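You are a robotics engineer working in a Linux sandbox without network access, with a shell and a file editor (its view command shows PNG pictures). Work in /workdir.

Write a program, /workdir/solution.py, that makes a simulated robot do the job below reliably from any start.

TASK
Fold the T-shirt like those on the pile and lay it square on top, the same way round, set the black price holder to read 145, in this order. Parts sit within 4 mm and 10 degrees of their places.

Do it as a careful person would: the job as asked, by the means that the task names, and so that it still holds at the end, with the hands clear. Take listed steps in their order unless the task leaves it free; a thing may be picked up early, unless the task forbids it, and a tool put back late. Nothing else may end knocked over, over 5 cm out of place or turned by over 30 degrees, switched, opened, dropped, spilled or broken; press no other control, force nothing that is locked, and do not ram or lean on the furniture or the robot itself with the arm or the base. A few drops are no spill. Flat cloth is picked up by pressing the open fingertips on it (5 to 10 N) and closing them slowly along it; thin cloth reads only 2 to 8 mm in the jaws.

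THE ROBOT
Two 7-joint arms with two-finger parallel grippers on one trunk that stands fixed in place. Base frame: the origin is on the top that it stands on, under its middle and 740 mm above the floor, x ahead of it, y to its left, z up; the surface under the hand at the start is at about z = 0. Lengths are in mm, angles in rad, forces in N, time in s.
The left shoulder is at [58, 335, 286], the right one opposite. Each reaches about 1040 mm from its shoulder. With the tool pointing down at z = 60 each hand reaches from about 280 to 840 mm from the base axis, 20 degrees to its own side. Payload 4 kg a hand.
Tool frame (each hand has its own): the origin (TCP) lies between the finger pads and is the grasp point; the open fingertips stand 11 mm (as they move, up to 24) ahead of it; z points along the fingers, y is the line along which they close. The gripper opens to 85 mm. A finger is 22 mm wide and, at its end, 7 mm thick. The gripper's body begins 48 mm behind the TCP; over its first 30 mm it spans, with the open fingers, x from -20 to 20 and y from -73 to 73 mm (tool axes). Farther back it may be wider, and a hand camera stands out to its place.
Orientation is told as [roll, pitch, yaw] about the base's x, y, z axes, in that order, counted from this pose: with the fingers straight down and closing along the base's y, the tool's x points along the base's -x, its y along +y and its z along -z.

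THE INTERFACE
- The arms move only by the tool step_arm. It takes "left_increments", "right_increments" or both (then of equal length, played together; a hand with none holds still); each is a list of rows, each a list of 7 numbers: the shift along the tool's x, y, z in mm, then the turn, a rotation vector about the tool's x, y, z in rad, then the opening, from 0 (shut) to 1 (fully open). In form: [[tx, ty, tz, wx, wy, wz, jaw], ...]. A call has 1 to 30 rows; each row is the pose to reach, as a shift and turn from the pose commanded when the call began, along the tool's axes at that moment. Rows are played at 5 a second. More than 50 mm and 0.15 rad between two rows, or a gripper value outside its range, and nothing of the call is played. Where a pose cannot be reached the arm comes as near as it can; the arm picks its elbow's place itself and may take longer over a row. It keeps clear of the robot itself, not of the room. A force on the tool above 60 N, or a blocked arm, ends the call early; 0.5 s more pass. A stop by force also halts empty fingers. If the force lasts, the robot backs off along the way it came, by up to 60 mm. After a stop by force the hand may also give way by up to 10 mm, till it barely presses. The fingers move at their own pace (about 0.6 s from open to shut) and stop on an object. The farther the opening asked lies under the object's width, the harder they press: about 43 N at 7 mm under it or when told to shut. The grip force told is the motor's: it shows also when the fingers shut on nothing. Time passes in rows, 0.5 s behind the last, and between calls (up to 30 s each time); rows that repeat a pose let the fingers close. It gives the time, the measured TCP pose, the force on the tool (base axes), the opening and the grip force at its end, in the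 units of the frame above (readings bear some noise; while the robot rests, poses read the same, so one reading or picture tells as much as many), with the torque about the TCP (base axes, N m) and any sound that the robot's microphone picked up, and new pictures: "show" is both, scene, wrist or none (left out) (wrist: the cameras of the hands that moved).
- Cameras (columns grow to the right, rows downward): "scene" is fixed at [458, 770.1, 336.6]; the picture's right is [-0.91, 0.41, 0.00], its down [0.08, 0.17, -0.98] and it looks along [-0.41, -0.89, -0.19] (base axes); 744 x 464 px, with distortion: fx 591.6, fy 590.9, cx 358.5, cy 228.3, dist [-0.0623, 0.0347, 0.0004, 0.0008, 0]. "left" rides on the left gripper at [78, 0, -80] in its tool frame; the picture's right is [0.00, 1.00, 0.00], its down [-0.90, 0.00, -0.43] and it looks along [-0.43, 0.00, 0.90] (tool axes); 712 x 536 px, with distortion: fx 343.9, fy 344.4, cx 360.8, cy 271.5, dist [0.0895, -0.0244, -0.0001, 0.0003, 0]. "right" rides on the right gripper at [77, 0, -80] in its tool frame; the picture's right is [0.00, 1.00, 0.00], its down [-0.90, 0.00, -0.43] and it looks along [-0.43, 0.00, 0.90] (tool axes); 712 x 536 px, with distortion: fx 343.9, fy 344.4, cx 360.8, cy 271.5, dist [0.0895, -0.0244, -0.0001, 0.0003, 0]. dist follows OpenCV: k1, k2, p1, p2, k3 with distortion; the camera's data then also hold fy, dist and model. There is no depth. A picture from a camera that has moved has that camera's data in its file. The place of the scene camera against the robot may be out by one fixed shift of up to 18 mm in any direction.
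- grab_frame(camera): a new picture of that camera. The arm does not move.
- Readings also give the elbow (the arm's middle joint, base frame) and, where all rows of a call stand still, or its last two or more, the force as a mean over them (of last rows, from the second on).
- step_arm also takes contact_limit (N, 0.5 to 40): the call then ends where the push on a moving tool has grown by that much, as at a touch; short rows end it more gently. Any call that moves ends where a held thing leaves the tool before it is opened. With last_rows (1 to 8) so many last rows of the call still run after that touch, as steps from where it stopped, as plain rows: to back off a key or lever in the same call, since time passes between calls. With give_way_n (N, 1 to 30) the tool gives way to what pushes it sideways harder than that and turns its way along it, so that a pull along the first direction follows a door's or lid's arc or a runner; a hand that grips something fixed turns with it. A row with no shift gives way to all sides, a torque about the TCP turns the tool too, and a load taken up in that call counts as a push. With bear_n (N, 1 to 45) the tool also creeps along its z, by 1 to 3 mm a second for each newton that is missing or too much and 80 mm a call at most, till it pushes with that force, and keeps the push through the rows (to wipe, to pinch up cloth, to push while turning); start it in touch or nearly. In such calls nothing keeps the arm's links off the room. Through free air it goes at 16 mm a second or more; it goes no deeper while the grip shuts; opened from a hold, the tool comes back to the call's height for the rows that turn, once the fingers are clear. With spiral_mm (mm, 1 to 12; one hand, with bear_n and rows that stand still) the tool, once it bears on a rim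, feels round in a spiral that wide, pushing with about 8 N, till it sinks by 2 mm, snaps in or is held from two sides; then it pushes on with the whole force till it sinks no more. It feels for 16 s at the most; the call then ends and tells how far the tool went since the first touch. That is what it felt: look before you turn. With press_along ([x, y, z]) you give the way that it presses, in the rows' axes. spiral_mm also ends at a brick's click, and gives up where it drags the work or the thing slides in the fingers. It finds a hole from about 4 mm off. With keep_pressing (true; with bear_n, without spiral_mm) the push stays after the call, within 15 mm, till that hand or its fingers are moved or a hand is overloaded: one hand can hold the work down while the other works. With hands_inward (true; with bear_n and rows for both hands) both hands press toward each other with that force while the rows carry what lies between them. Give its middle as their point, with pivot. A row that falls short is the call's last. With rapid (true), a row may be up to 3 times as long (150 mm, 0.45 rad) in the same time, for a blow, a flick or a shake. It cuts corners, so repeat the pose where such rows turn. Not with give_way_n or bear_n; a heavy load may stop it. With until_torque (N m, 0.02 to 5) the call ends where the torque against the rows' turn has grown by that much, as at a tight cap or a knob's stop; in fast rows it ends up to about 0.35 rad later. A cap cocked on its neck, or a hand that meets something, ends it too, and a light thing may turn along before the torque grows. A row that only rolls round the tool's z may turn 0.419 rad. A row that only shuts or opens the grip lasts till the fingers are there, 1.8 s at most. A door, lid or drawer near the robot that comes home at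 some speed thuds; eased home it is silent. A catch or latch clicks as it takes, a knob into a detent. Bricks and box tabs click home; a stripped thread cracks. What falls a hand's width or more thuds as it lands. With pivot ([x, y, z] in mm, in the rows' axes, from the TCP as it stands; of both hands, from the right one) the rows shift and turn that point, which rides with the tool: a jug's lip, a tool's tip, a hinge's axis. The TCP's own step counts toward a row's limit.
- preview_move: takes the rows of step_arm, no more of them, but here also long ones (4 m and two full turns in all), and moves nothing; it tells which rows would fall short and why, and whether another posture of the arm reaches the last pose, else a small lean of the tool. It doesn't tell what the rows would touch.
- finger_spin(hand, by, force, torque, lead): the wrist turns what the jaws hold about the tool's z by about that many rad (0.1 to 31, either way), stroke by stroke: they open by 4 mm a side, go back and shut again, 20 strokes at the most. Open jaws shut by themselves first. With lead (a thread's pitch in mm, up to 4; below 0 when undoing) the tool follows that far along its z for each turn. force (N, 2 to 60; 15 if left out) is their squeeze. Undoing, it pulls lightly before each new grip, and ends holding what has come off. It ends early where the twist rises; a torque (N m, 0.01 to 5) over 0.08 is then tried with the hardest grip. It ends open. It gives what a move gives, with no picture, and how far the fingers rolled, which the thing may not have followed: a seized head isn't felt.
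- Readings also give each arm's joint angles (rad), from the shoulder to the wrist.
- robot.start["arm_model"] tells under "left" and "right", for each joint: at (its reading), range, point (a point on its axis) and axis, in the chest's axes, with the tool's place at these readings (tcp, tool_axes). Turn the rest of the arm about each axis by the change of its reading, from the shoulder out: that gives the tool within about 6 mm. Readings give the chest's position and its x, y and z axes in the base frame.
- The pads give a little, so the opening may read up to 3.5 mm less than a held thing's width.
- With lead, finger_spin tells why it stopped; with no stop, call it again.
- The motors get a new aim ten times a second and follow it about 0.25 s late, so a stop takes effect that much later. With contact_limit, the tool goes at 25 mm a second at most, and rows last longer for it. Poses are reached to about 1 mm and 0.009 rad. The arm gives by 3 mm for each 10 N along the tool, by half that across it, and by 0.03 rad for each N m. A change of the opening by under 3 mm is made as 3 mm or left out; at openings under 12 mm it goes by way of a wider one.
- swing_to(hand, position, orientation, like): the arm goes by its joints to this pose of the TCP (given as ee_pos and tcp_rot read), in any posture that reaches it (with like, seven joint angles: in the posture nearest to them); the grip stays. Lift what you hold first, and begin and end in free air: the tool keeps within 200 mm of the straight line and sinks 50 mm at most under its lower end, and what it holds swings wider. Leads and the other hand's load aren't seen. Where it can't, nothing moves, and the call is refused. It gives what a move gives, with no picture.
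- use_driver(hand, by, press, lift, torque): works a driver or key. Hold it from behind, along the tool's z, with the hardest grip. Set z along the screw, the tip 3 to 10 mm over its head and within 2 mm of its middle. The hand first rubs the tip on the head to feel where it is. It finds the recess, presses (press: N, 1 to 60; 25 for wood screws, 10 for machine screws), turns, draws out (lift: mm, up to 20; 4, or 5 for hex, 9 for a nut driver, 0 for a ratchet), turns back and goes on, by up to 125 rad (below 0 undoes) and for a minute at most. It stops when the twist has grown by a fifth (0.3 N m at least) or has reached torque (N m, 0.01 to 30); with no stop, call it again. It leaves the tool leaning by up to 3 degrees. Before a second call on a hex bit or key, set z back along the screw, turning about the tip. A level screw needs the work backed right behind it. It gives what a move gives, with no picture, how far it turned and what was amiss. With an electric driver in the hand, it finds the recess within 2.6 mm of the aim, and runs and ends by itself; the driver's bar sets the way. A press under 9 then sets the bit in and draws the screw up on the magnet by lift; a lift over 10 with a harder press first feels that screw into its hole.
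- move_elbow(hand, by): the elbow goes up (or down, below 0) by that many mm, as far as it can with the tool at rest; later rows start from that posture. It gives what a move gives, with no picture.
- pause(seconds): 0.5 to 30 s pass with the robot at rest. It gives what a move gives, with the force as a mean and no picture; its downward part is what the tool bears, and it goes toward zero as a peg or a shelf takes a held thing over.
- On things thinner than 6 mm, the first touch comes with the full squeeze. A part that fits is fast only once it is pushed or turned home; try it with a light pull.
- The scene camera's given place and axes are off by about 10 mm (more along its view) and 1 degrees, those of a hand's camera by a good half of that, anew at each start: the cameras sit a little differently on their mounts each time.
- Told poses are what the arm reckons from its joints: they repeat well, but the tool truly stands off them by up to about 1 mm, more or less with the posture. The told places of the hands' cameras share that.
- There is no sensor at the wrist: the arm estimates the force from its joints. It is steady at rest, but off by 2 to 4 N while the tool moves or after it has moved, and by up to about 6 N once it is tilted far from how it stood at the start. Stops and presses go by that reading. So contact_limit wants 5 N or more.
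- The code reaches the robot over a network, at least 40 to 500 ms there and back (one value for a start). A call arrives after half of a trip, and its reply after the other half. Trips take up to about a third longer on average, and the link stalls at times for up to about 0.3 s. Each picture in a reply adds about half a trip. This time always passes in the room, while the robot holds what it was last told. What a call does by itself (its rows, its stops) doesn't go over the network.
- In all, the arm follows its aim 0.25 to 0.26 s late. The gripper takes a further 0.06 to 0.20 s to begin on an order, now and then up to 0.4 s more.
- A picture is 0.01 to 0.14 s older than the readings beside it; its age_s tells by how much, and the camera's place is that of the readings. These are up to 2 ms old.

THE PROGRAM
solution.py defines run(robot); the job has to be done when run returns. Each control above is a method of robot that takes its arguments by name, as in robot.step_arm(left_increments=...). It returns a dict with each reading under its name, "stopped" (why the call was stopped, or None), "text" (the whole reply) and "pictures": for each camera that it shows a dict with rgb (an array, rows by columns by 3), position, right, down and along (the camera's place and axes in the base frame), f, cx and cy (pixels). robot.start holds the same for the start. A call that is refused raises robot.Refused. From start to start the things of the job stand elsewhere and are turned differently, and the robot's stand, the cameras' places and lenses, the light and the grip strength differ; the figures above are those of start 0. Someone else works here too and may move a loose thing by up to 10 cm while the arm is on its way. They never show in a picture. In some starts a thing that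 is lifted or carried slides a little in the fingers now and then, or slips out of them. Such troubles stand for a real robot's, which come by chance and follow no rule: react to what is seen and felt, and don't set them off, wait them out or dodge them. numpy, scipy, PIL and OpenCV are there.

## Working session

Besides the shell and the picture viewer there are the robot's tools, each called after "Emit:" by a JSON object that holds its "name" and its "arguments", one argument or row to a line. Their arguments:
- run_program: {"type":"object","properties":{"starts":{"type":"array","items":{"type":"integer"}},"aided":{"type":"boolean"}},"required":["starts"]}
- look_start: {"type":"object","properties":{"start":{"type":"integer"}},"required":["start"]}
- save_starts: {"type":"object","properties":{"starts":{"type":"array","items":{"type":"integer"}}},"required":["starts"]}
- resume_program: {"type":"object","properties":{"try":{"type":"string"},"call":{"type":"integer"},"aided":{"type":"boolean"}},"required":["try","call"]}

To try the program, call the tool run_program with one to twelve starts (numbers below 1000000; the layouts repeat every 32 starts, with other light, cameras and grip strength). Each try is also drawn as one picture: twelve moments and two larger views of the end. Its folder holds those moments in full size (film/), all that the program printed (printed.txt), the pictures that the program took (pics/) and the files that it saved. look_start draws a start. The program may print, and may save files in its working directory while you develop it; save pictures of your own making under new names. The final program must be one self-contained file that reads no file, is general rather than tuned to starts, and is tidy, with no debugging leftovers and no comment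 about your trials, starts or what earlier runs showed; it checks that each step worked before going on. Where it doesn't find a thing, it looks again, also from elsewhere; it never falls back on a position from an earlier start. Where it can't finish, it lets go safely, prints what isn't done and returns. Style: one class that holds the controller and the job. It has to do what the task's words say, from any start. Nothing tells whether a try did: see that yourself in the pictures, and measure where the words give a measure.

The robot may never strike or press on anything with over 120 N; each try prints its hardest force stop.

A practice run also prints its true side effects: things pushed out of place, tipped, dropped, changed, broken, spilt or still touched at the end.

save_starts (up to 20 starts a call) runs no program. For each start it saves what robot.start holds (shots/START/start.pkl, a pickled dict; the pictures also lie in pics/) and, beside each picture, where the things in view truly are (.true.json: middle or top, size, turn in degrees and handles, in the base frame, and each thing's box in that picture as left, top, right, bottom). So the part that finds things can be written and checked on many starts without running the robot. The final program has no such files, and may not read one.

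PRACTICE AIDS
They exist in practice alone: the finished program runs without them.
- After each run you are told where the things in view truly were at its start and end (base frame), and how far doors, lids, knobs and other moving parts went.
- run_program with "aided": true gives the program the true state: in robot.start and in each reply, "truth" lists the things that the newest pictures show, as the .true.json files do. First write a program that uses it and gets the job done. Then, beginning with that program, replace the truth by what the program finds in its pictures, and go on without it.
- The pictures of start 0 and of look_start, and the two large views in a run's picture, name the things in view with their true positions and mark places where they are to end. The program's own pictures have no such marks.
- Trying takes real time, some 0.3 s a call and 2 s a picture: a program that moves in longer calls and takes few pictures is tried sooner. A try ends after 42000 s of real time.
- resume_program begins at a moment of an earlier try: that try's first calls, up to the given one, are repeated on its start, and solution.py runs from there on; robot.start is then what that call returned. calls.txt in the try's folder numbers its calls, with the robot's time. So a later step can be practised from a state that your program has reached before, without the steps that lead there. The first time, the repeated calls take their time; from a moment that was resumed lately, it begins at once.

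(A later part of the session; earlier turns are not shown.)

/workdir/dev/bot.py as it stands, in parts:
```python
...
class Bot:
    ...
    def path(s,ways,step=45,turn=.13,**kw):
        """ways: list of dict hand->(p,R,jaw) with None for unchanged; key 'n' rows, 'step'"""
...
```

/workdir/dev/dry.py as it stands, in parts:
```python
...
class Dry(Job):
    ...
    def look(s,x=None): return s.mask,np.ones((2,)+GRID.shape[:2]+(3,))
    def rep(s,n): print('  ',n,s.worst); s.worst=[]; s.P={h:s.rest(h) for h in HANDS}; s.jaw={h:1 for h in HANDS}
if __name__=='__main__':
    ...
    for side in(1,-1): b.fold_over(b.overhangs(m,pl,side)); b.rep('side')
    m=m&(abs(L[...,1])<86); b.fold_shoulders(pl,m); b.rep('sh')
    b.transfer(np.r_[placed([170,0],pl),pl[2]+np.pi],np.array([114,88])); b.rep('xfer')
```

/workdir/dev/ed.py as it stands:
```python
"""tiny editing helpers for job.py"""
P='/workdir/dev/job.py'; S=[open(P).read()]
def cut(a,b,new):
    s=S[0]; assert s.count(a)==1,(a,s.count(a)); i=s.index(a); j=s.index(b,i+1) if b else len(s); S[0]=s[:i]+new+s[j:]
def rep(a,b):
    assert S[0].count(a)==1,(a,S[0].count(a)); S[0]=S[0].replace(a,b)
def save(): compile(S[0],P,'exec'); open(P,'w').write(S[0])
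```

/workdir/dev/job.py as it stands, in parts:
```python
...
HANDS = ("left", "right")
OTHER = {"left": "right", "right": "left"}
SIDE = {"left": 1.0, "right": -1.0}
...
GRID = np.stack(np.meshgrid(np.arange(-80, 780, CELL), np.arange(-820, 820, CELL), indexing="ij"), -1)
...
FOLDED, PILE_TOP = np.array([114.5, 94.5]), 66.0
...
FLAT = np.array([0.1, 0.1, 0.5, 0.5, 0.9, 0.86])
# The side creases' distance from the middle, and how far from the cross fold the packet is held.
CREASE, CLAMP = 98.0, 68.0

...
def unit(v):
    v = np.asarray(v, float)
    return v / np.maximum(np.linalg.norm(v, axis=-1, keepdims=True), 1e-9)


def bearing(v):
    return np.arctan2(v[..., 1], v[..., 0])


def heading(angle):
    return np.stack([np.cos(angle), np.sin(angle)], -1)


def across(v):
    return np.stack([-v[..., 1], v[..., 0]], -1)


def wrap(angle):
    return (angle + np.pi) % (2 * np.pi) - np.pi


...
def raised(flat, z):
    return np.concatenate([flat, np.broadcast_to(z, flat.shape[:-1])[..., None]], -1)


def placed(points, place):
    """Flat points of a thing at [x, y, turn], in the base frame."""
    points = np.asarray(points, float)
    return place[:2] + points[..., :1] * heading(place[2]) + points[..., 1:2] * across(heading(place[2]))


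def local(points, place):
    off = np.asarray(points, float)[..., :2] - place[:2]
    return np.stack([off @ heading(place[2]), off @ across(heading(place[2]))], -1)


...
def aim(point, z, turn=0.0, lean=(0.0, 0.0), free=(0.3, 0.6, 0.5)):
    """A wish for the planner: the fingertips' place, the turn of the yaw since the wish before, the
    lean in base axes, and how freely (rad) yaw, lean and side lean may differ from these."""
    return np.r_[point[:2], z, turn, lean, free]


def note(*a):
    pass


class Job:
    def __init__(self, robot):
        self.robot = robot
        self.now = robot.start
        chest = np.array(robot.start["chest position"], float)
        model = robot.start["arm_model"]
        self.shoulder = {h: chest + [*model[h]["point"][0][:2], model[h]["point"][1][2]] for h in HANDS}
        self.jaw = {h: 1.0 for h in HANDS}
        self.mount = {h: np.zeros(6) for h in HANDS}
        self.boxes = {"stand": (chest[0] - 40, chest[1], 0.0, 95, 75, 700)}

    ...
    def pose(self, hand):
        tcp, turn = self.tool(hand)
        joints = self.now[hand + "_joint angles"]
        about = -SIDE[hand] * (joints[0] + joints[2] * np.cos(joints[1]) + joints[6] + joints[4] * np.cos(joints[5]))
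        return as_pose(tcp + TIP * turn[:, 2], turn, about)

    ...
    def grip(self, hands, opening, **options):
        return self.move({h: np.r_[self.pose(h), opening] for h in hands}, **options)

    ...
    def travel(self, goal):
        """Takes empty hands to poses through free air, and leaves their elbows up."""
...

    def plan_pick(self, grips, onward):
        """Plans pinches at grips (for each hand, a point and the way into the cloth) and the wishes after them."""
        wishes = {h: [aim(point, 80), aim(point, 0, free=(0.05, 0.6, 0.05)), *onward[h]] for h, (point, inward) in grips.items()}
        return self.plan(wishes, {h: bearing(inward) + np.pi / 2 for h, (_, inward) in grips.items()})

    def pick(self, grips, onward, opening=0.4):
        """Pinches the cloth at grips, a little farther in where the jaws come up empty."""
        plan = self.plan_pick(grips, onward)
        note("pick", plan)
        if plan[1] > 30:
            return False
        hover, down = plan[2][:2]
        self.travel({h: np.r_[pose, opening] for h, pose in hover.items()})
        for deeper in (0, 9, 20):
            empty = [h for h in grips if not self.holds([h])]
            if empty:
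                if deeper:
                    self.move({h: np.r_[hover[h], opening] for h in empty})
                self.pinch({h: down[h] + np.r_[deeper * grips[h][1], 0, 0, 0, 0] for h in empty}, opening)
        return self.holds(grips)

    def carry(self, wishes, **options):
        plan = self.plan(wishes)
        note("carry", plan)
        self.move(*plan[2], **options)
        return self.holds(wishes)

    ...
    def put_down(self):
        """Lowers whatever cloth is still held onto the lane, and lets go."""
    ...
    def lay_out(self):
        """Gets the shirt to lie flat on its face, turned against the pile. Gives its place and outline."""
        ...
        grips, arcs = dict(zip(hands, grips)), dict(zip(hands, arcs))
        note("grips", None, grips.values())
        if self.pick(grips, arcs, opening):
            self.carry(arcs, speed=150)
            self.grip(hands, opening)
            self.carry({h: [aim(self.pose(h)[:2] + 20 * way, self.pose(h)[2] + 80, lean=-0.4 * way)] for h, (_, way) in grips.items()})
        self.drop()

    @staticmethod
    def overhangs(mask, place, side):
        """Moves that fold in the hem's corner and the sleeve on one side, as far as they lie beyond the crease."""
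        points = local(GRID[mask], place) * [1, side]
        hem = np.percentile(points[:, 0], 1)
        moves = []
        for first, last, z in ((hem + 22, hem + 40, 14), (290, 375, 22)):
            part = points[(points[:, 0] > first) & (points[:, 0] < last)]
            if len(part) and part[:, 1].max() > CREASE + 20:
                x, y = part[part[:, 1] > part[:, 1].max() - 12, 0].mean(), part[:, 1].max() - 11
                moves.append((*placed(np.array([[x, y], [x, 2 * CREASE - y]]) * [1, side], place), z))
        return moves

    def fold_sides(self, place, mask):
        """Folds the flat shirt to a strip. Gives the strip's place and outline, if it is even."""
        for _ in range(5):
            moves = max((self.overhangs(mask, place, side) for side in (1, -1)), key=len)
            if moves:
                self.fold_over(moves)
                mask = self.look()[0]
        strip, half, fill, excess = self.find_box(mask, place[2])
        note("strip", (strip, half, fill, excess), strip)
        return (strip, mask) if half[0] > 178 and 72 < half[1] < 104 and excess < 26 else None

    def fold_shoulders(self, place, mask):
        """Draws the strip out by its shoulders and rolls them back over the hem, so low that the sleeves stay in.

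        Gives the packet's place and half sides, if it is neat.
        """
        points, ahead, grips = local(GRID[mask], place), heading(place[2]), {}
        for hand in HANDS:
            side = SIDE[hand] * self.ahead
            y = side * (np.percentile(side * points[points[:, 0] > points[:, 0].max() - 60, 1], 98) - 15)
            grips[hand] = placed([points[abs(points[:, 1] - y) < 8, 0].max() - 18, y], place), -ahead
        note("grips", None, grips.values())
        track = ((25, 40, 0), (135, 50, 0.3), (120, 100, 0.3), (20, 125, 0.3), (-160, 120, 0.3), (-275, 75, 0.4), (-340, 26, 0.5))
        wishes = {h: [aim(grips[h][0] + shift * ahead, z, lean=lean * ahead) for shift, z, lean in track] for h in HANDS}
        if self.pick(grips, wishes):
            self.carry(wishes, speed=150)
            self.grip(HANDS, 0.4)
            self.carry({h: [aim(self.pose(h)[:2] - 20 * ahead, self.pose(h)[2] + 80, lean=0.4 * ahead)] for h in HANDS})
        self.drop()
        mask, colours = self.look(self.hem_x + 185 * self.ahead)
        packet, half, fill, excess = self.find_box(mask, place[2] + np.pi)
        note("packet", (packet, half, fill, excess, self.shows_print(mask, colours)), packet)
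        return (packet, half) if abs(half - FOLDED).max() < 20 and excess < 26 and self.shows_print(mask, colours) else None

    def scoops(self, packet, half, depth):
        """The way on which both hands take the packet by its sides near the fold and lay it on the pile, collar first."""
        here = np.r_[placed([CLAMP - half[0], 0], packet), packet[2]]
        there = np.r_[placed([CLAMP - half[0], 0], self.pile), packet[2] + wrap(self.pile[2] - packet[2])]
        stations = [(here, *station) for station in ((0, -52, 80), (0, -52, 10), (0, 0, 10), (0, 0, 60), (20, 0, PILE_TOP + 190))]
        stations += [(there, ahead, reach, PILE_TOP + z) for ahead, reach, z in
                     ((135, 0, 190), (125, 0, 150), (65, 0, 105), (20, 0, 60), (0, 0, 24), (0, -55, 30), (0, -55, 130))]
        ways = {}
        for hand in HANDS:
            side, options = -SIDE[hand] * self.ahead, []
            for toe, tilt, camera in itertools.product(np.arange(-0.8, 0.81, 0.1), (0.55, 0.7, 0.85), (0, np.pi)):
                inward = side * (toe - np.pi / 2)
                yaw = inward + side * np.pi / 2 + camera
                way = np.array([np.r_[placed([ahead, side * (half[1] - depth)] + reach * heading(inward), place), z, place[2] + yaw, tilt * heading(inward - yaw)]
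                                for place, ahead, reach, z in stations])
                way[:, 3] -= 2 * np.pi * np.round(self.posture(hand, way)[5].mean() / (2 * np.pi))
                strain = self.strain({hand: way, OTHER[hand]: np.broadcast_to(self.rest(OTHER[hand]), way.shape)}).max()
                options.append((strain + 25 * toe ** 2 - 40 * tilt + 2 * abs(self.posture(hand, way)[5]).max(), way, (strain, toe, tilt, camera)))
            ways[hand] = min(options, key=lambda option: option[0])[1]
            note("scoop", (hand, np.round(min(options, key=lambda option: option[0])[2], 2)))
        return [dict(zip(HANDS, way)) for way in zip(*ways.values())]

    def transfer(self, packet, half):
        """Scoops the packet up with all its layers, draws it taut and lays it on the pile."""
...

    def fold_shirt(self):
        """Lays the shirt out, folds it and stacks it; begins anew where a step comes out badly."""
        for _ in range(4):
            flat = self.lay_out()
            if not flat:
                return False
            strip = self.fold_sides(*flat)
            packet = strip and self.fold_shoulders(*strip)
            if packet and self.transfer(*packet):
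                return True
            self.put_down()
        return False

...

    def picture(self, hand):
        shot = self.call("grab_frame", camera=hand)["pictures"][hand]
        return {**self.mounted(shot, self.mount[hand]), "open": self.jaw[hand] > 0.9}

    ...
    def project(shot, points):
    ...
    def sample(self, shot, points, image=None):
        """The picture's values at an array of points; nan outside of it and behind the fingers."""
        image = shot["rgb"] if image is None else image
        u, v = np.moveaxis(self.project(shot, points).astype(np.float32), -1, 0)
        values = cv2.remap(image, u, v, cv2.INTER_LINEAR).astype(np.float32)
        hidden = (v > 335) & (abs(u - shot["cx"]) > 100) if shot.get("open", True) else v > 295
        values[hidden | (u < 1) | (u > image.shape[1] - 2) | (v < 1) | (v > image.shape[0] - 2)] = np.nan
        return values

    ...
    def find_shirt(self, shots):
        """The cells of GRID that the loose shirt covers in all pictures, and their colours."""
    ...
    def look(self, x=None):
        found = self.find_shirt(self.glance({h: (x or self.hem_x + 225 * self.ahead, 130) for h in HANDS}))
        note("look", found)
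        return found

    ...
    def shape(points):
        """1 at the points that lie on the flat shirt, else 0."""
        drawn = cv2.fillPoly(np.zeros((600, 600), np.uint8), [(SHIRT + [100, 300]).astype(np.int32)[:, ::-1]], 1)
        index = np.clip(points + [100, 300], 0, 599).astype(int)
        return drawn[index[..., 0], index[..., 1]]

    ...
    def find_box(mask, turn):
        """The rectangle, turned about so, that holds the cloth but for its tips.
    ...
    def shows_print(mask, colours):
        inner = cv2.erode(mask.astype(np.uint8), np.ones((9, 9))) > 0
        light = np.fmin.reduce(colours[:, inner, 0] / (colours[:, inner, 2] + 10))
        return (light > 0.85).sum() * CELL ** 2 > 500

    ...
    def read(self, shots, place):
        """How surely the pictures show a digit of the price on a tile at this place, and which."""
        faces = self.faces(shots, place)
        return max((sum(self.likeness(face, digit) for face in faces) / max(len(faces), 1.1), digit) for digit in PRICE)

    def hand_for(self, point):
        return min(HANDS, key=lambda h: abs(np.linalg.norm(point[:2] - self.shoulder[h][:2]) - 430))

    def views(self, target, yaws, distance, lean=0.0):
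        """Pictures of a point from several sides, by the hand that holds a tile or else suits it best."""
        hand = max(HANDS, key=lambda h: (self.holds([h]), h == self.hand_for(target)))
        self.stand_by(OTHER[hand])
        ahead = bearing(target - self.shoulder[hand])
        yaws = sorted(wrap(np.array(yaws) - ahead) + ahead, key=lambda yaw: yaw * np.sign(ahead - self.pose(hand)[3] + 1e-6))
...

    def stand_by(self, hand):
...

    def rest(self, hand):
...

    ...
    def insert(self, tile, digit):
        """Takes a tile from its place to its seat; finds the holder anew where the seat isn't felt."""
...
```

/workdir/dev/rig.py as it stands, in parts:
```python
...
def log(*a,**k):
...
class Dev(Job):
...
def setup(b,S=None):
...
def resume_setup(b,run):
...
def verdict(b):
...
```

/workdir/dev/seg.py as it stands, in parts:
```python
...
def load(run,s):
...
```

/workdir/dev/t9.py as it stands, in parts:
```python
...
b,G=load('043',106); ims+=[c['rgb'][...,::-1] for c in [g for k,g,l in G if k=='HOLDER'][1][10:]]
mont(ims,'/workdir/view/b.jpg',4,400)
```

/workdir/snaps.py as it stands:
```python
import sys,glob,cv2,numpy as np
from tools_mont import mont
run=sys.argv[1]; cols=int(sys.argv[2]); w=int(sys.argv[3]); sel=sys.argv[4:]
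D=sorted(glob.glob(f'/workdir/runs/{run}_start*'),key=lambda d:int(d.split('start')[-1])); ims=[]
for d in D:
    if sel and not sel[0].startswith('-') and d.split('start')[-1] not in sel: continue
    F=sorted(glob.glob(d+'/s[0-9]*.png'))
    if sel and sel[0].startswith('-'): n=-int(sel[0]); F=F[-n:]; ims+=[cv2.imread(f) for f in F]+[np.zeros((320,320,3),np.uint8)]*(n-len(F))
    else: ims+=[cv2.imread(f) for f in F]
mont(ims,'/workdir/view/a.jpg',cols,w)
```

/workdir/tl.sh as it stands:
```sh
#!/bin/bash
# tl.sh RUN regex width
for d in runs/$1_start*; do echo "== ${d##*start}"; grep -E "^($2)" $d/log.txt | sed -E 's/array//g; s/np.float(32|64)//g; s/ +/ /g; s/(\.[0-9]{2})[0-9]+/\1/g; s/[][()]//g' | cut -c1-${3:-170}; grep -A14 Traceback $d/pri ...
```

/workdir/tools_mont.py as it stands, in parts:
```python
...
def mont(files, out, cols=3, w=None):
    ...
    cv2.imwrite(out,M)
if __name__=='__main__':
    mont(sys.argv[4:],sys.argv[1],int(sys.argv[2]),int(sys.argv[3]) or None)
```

View /workdir/view/a.jpg

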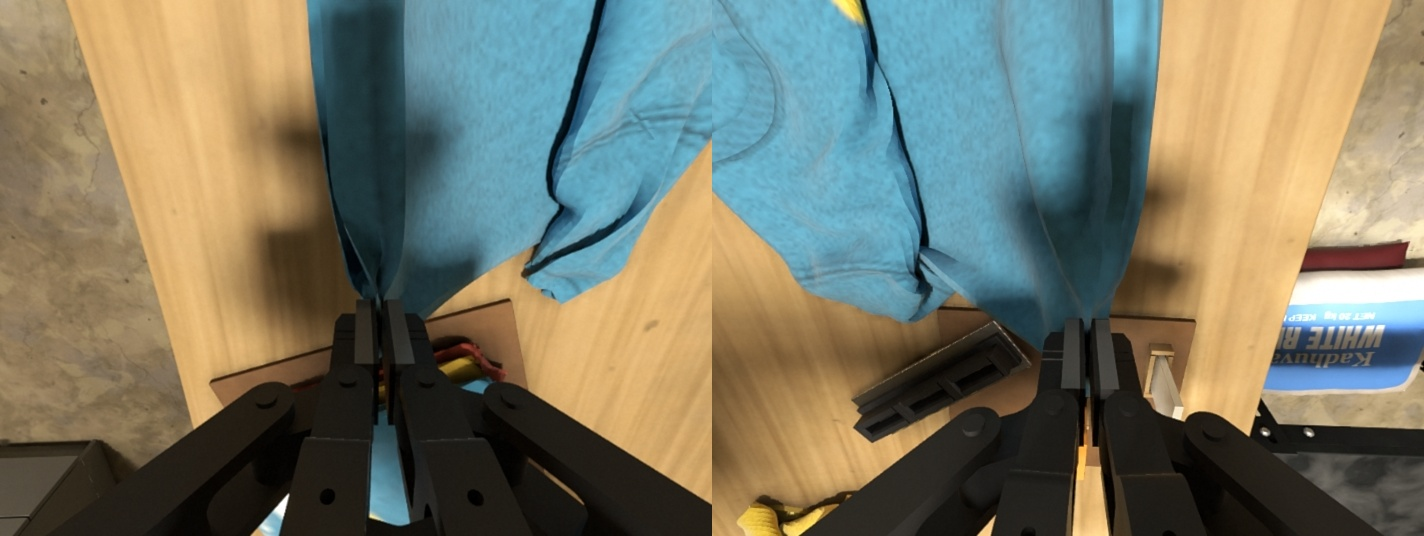

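```bash
cd /workdir/dev && cp job.py job_c6.py && python3 - <<'E'
from ed import *
rep('''# The side creases' distance from the middle, and how far from the cross fold the packet is held.
CREASE, CLAMP = 98.0, 68.0''','''# The side creases' distance from the middle at the hem and at the sleeves; how far from the cross fold the packet is held.
CREASES, CLAMP = (97.0, 107.0), 68.0''')
rep('''        for first, last, z in ((hem + 22, hem + 40, 14), (290, 375, 22)):
            part = points[(points[:, 0] > first) & (points[:, 0] < last)]
            if len(part) and part[:, 1].max() > CREASE + 20:
                x, y = part[part[:, 1] > part[:, 1].max() - 12, 0].mean(), part[:, 1].max() - 11
                moves.append((*placed(np.array([[x, y], [x, 2 * CREASE - y]]) * [1, side], place), z))''',
'''        for first, last, crease, z in ((hem + 22, hem + 40, CREASES[0], 14), (290, 375, CREASES[1], 22)):
            part = points[(points[:, 0] > first) & (points[:, 0] < last)]
            if len(part) and part[:, 1].max() > crease + 18:
                x, y = part[part[:, 1] > part[:, 1].max() - 12, 0].mean(), part[:, 1].max() - 11
                moves.append((*placed(np.array([[x, y], [x, 2 * crease - y]]) * [1, side], place), z))''')
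rep('''    def plan_pick(self, grips, onward):
        """Plans pinches at grips (for each hand, a point and the way into the cloth) and the wishes after them."""
        wishes = {h: [aim(point, 80), aim(point, 0, free=(0.05, 0.6, 0.05)), *onward[h]] for h, (point, inward) in grips.items()}''',
'''    def plan_pick(self, grips, onward, z=0.0):
        """Plans pinches at grips (for each hand, a point and the way into the cloth) and the wishes after them."""
        wishes = {h: [aim(point, z + 80), aim(point, z, free=(0.05, 0.6, 0.05)), *onward[h]] for h, (point, inward) in grips.items()}''')
rep('''    def pick(self, grips, onward, opening=0.4):
        """Pinches the cloth at grips, a little farther in where the jaws come up empty."""
        plan = self.plan_pick(grips, onward)''','''    def pick(self, grips, onward, opening=0.4, z=0.0):
        """Pinches the cloth at grips, a little farther in where the jaws come up empty."""
        plan = self.plan_pick(grips, onward, z)''')
cut('''    def fold_shoulders(self, place, mask):''','''    def scoops(self''','''    @staticmethod
    def roll(points, way, track):
        """Wishes that take both hands from their points along a track of shifts along way, heights and leans."""
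        return {h: [aim(points[h][:2] + shift * way, z, lean=lean * way) for shift, z, lean in track] for h in HANDS}

    def fold_shoulders(self, place, mask):
        """Draws the strip out by its shoulders and rolls them back over the hem, so low that the sleeves stay in.

        Half way it looks where the hem has come to lie. Gives the packet's place and half sides, if it is neat.
        """
        points, ahead, grips = local(GRID[mask & (GRID[..., 0] < self.edge + 4)], place), heading(place[2]), {}
        for hand in HANDS:
            side = SIDE[hand] * self.ahead
            y = side * (np.percentile(side * points[points[:, 0] > points[:, 0].max() - 60, 1], 98) - 15)
            grips[hand] = placed([points[abs(points[:, 1] - y) < 8, 0].max() - 18, y], place), -ahead
        note("grips", None, grips.values())
        track = ((25, 40, 0), (130, 65, 0.3), (115, 110, 0.3), (15, 128, 0.3), (-130, 122, 0.1), (-320, 26, 0.5))
        if not self.pick(grips, self.roll({h: grips[h][0] for h in HANDS}, ahead, track)):
            return None
        held = {h: self.pose(h)[:2] for h in HANDS}
        far, width = (held["left"] + held["right"]) / 2 + 130 * ahead, (held["left"] - held["right"]) @ across(ahead)
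        if not self.carry(self.roll(held, ahead, track[:-1]), speed=150):
            return None
        found = self.find_shirt([self.picture(h) for h in HANDS])
        note("look", found)
        points = local(GRID[found[0]], place)
        if not len(points):
            return None
        end = np.percentile(points[:, 0], 1.5)
        hem = placed([end, np.percentile(points[points[:, 0] < end + 60, 1], [3, 97]).mean()], place)
        way = unit(far - hem)
        note("roll", (local(hem, place), wrap(bearing(way) - place[2]), width))
        ends = {h: hem + SIDE[h] * width / 2 * across(way) for h in HANDS}
        self.carry(self.roll(ends, way, ((15, 78, 0.4), (-45, 26, 0.5))), speed=150)
        self.grip(HANDS, 0.4)
        self.carry(self.roll(ends, way, ((-65, 106, 0.4),)))
        mask, colours = self.look(self.hem_x + 185 * self.ahead)
        packet, half, fill, excess = self.find_box(mask, bearing(-way))
        note("packet", (packet, half, fill, excess, self.shows_print(mask, colours)), packet)
        return (packet, half) if abs(half - FOLDED).max() < 20 and excess < 26 and self.shows_print(mask, colours) else None

''')
rep('''    def fold_shirt(self):''','''    def take_off(self):
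        """Lifts the shirt straight up off the pile."""
        hand, point = self.hand_for(self.pile), placed([20, 0], self.pile)
        wishes = {hand: [aim(point, PILE_TOP + z) for z in (150, 390)]}
        self.stand_by(OTHER[hand])
        if self.pick({hand: (point, heading(self.pile[2]))}, wishes, 0.5, PILE_TOP + 20):
            self.carry(wishes)

    def fold_shirt(self):''')
rep('''if shot.get("open", True) else v > 295''','''if shot.get("open", True) else v > np.where(abs(u - shot["cx"]) < 75, 295, 372)''')
save()
E
cat > exp.py <<'E'
from rig import *
def after(b):
    b.grip(HANDS,1.0); T=np.r_[b.pile[:2],PILE_TOP]; log('AFTER',b.n)
    S=b.views(T,b.pile[2]+np.pi*np.array([.5,1,1.5]),330,-.25)+b.views(T,b.pile[2]+np.pi*np.array([.5,1.5]),330,.15)
    b.cycle=getattr(b,'cycle',0)+1
    pickle.dump((S,b.pile,b.truth),open(f'after{b.cycle}.pkl','wb')); verdict(b)
def run(robot):
    resumed='arm_model' not in robot.start
    b=Dev(robot); b.film=1
    resume_setup(b,'033') if resumed else setup(b)
    for k in range(1 if resumed else 4):
        if time.time()-b.t0>4200: break
        flat=b.lay_out(); log('LAID',bool(flat),int(time.time()-b.t0))
        if not flat: break
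        strip=b.fold_sides(*flat); packet=strip and b.fold_shoulders(*strip)
        ok=packet and b.transfer(*packet); log('CYCLE',bool(strip),bool(packet),bool(ok),int(time.time()-b.t0))
        if ok:
            after(b)
            if time.time()-b.t0>4200: break
            b.take_off()
        b.put_down()
    b.look(); b.travel({h: np.r_[b.rest(h), 1.0] for h in HANDS})
E
python3 - <<'E'
import re
s=open('/workdir/dev/dry.py').read()
if 'def picture' not in s:
    s=s.replace("    def rep(s,n)","    def picture(s,h): return None\n    def find_shirt(s,x): return np.roll(s.mask,int(60*s.ahead),0),None\n    def rep(s,n)")
    s+="    b.take_off(); b.put_down(); b.rep('off')\n"
    open('/workdir/dev/dry.py','w').write(s)
E
python3 dry.py 1 3 19 2>&1 | grep -v "^     "
```

```text
1 [329.25  84.84   2.55] -238.9625402399766 148.0
   hem [0, 4, 0, 0, 0, 0, 0, 0, 0, 0, 0, 0, 0, 0]
   side [0, 0, 0, 0, 0, 0, 0, 0]
   side [0, 0, 0, 0, 0, 0, 0, 0]
   sh [0, 0, 0, 0, 0, 0, 0, 0, 0, 0, 0]
   xfer [0, 0, 6, 6, 6, 2, 2, 0, 0, 0, 0, 0, 0, 5, 5, 0, 0]
   off [0, 0, 0, 0, 0, 0, 0, 0]
3 [ 148.95 -537.92   -0.35] -173.7164351851852 720
   hem [0, 0, 0, 0, 0, 0, 0, 0, 0, 0, 0, 0, 0, 0]
   side [0, 0, 0, 0, 0, 0, 0, 0]
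   side [0, 0, 0, 0, 0, 0, 0, 0]
   sh [0, 0, 0, 0, 0, 0, 0, 0, 0, 0, 0]
   xfer [0, 0, 2, 2, 2, 2, 2, 0, 0, 0, 0, 0, 0, 15, 15, 6, 14]
   off [0, 0, 0, 0, 0, 0, 0, 0]
19 [395.96  59.87  -2.99] -273.7347832033921 150.0
   hem [0, 5, 0, 0, 0, 0, 0, 0, 0, 0, 0, 0, 0, 0]
   side [0, 3, 0, 0, 0, 0, 0, 0]
   side [0, 0, 0, 0, 0, 0, 0, 0]
   sh [0, 0, 0, 0, 0, 0, 0, 0, 0, 0, 0]
   xfer [0, 0, 0, 0, 0, 0, 0, 0, 0, 0, 0, 0, 0, 2, 2, 0, 0]
   off [0, 0, 0, 0, 0, 0, 0, 0]
```

```bash
cd /workdir/dev && python3 - <<'E'
from ed import *
rep('''        if not self.carry(self.roll(held, ahead, track[:-1]), speed=150):
            return None
''','''        self.carry(self.roll(held, ahead, track[:-1]), speed=150)
''')
save()
E
```

```text
(no output)
```

Emit:
{"name": "resume_program", "arguments": {
  "try": "014_start9",
  "call": 44,
  "aided": true
}}

```text
start 9: the program ran to its end; ended at 756 s after 269 calls; force stops 0; side effects: none; picture: runs/046_start9/film.png
truly, at the start (base frame, mm): blue t-shirt middle [300.0, -197.0, 32.0], its own corners (two of the hem, then the upper outer ends) [[304.0, -276.0, 1.0], [295.0, -204.0, 1.0], [398.0, -148.0, 1.0], [223.0, -252.0, 1.0]], the middle of its top edge [322.0, -113.0, 5.0], 20% lying open; price holder middle [283.0, -529.0, 17.0], turned -147.0 degrees; number tile middle [463.0, -514.0, 35.0], turned 87.0 degrees; number tile middle [401.0, -551.0, 35.0], turned 87.0 degrees; number tile middle [459.0, -594.0, 35.0], turned 87.0 degrees; folded t-shirt middle [383.0, 67.0, 58.0], turned 108.0 degrees; folded t-shirt middle [387.0, 67.0, 37.0], turned 109.0 degrees; number board middle [386.0, -550.0, 8.0], turned 87.0 degrees; folded t-shirt middle [377.0, 68.0, 16.0], turned 107.0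 degrees; shirt board middle [382.0, 68.0, 3.0], turned 108.0 degrees
truly, at the end (base frame, mm): blue t-shirt middle [321.0, -241.0, 33.0], its own corners (two of the hem, then the upper outer ends) [[371.0, -323.0, 16.0], [247.0, -240.0, 2.0], [278.0, -194.0, 34.0], [293.0, -230.0, 57.0]], the middle of its top edge [297.0, -258.0, 18.0], 19% lying open; price holder middle [283.0, -529.0, 17.0], turned -147.0 degrees; number tile middle [463.0, -514.0, 35.0], turned 87.0 degrees; number tile middle [401.0, -551.0, 35.0], turned 87.0 degrees; number tile middle [459.0, -594.0, 35.0], turned 87.0 degrees; number board middle [386.0, -550.0, 8.0], turned 87.0 degrees; brown duster middle [194.0, 347.0, 12.0], its own corners [[230.0, 286.0, 3.0], [239.0, 303.0, 5.0], [258.0, 306.0, 3.0], [242.0, 292.0, 20.0]], 30% lying open
```

```bash
cd /workdir && ./tl.sh 046 "FLAT|STRIP|ROLL|PACKET|GAPS|WIDER|VERDICT|CYCLE|LAID" 250; cat > aft.py <<'E'
import sys,glob,pickle,cv2,numpy as np
sys.path.insert(0,'/workdir/dev')
from tools_mont import mont
from job import *
def orth(S,pile,z=95,s=1.):
    g=np.stack(np.meshgrid(np.arange(160,-160,-s),np.arange(160,-160,-s),indexing='ij'),-1)
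    P=raised(placed(g,pile),z); out=[]
    for c in S:
        uv=Job.project(c,P).astype(np.float32); out.append(cv2.remap(c['rgb'],uv[...,0],uv[...,1],1)[...,::-1].copy())
    return out
if __name__=='__main__':
    ims=[]; views=[int(v) for v in sys.argv[4].split(',')]
    for f in sorted(glob.glob(f'/workdir/runs/{sys.argv[1]}*/after*.pkl'),key=lambda f:(int(f.split('start')[1].split('/')[0]),f)):
        S,pile,T=pickle.load(open(f,'rb')); O=orth(S,pile,85)
        for v in views:
            im=O[min(v,len(O)-1)]; cv2.rectangle(im,(160-94,160-114),(160+94,160+114),(0,255,0)); cv2.putText(im,f.split('start')[1][:-4].replace('after',''),(2,14),0,.5,(255,255,255)); ims.append(im)
    mont(ims,'/workdir/view/b.jpg',int(sys.argv[2]),int(sys.argv[3]))
E
python3 snaps.py 046 3 400; python3 aft.py 046 5 320 0,1,2,3,4; python3 -c "
import cv2,numpy as np
a=cv2.imread('view/a.jpg');b=cv2.imread('view/b.jpg');a=np.pad(a,((0,0),(0,b.shape[1]-a.shape[1]),(0,0)));cv2.imwrite('view/a.jpg',np.r_[a,b])"
```

```text
== 9
FLAT  169.71, -233.32, -0.12, 0.74, 0.45, 0.61, 0.9 , 1. , 0.99
LAID True 41
STRIP  359.28, -251.2 , -0.1 , 208.75, 84.91, 0.97, 12.49
ROLL -51.68, -6.61, 0.01, 116.00
PACKET  339.8 , -257.19, 3.04, 108.08, 90.63, 0.96, 13.80, np.True_
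GAPS 5.6, 6.5
WIDER 4.57
CYCLE True True True 797
VERDICT corners 89.0, 88.0, -111.0, 88.0, -107.0, -86.0, 91.0, -84.0 own 54.0, 49.0, 62.0, -65.0, 22.0, 25.0, -15.0, 16.0 neck 97.0, 20.0 70.0 top 119.0 pile 383.0, 67.0, 58.0 108.0
FLAT  126.72, -236.34, -0.11, 0.4 , 0.24, 0.82, 0.57, 1. , 0.85
FLAT  144.84, -227.93, -0.09, 0.5 , 0.52, 0.81, 0.8 , 1. , 0.87
LAID True 3317
STRIP  355.01, -248.75, -0.13, 191.53, 91.05, 0.96, 21.81
ROLL -40.05, -3.39, 0.01, 143.01
PACKET  345.04, -253.36, 2.93, 102.56, 93.83, 0.95, 12.85, np.True_
GAPS 5.9, 6.5
WIDER 5.39
CYCLE True True True 4162
VERDICT corners 83.0, 90.0, -105.0, 81.0, -78.0, -103.0, 109.0, -88.0 own 5.0, 55.0, 72.0, -91.0, 32.0, -47.0, 45.0, -8.0 neck 104.0, 2.0 70.0 top 116.0 pile 384.0, 67.0, 58.0 108.0
```

View /workdir/view/a.jpg

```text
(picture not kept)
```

```bash
cd /workdir/dev && python3 - <<'E'
from ed import *
rep('''        points, ahead, grips = local(GRID[mask & (GRID[..., 0] < self.edge + 4)], place), heading(place[2]), {}
''','''        points, ahead, grips = local(GRID[mask & (GRID[..., 0] < self.edge + 4)], place), heading(place[2]), {}
        beyond = 4 * FOLDED[0] + 22 - 2 * half[0]
''')
rep('def fold_shoulders(self, place, mask):','def fold_shoulders(self, place, half, mask):')
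rep("return (strip, mask) if half[0] > 178","return (strip, half, mask) if half[0] > 178")
rep("Gives the strip's place and outline, if it is even.","Gives the strip's place, half sides and outline, if it is even.")
rep("ends = {h: hem + SIDE[h] * width / 2 * across(way) for h in HANDS}","ends = {h: hem - beyond * way + SIDE[h] * width / 2 * across(way) for h in HANDS}")
rep("((15, 78, 0.4), (-45, 26, 0.5))","((60, 78, 0.4), (0, 26, 0.5))")
rep("((-65, 106, 0.4),)","((-20, 106, 0.4),)")
rep("(-320, 26, 0.5))","(-330, 26, 0.5))")
rep("mask, colours = self.look(self.hem_x + 185 * self.ahead)","mask, colours = self.look(hem[0] + 50 * self.ahead)")
save()
s=open('dry.py').read().replace("b.fold_shoulders(pl,m)","b.fold_shoulders(np.r_[placed([205,0],pl),pl[2]],np.array([205,86]),m)"); open('dry.py','w').write(s)
s=open('exp.py').read().replace('4200','3200').replace("1 if resumed else 4","4"); open('exp.py','w').write(s)
E
python3 dry.py 1 3 2>&1 | grep -v "^     "
```

```text
1 [329.25  84.84   2.55] -238.9625402399766 148.0
   hem [0, 4, 0, 0, 0, 0, 0, 0, 0, 0, 0, 0, 0, 0]
   side [0, 0, 0, 0, 0, 0, 0, 0]
   side [0, 0, 0, 0, 0, 0, 0, 0]
   sh [0, 0, 0, 0, 0, 0, 0, 0, 0, 0, 0]
   xfer [0, 0, 6, 6, 6, 2, 2, 0, 0, 0, 0, 0, 0, 5, 5, 0, 0]
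   off [0, 0, 0, 0, 0, 0, 0, 0]
3 [ 148.95 -537.92   -0.35] -173.7164351851852 720
   hem [0, 0, 0, 0, 0, 0, 0, 0, 0, 0, 0, 0, 0, 0]
   side [0, 0, 0, 0, 0, 0, 0, 0]
   side [0, 0, 0, 0, 0, 0, 0, 0]
   sh [0, 0, 0, 0, 0, 0, 0, 0, 0, 0, 0]
   xfer [0, 0, 2, 2, 2, 2, 2, 0, 0, 0, 0, 0, 0, 15, 15, 6, 14]
   off [0, 0, 0, 0, 0, 0, 0, 0]
```

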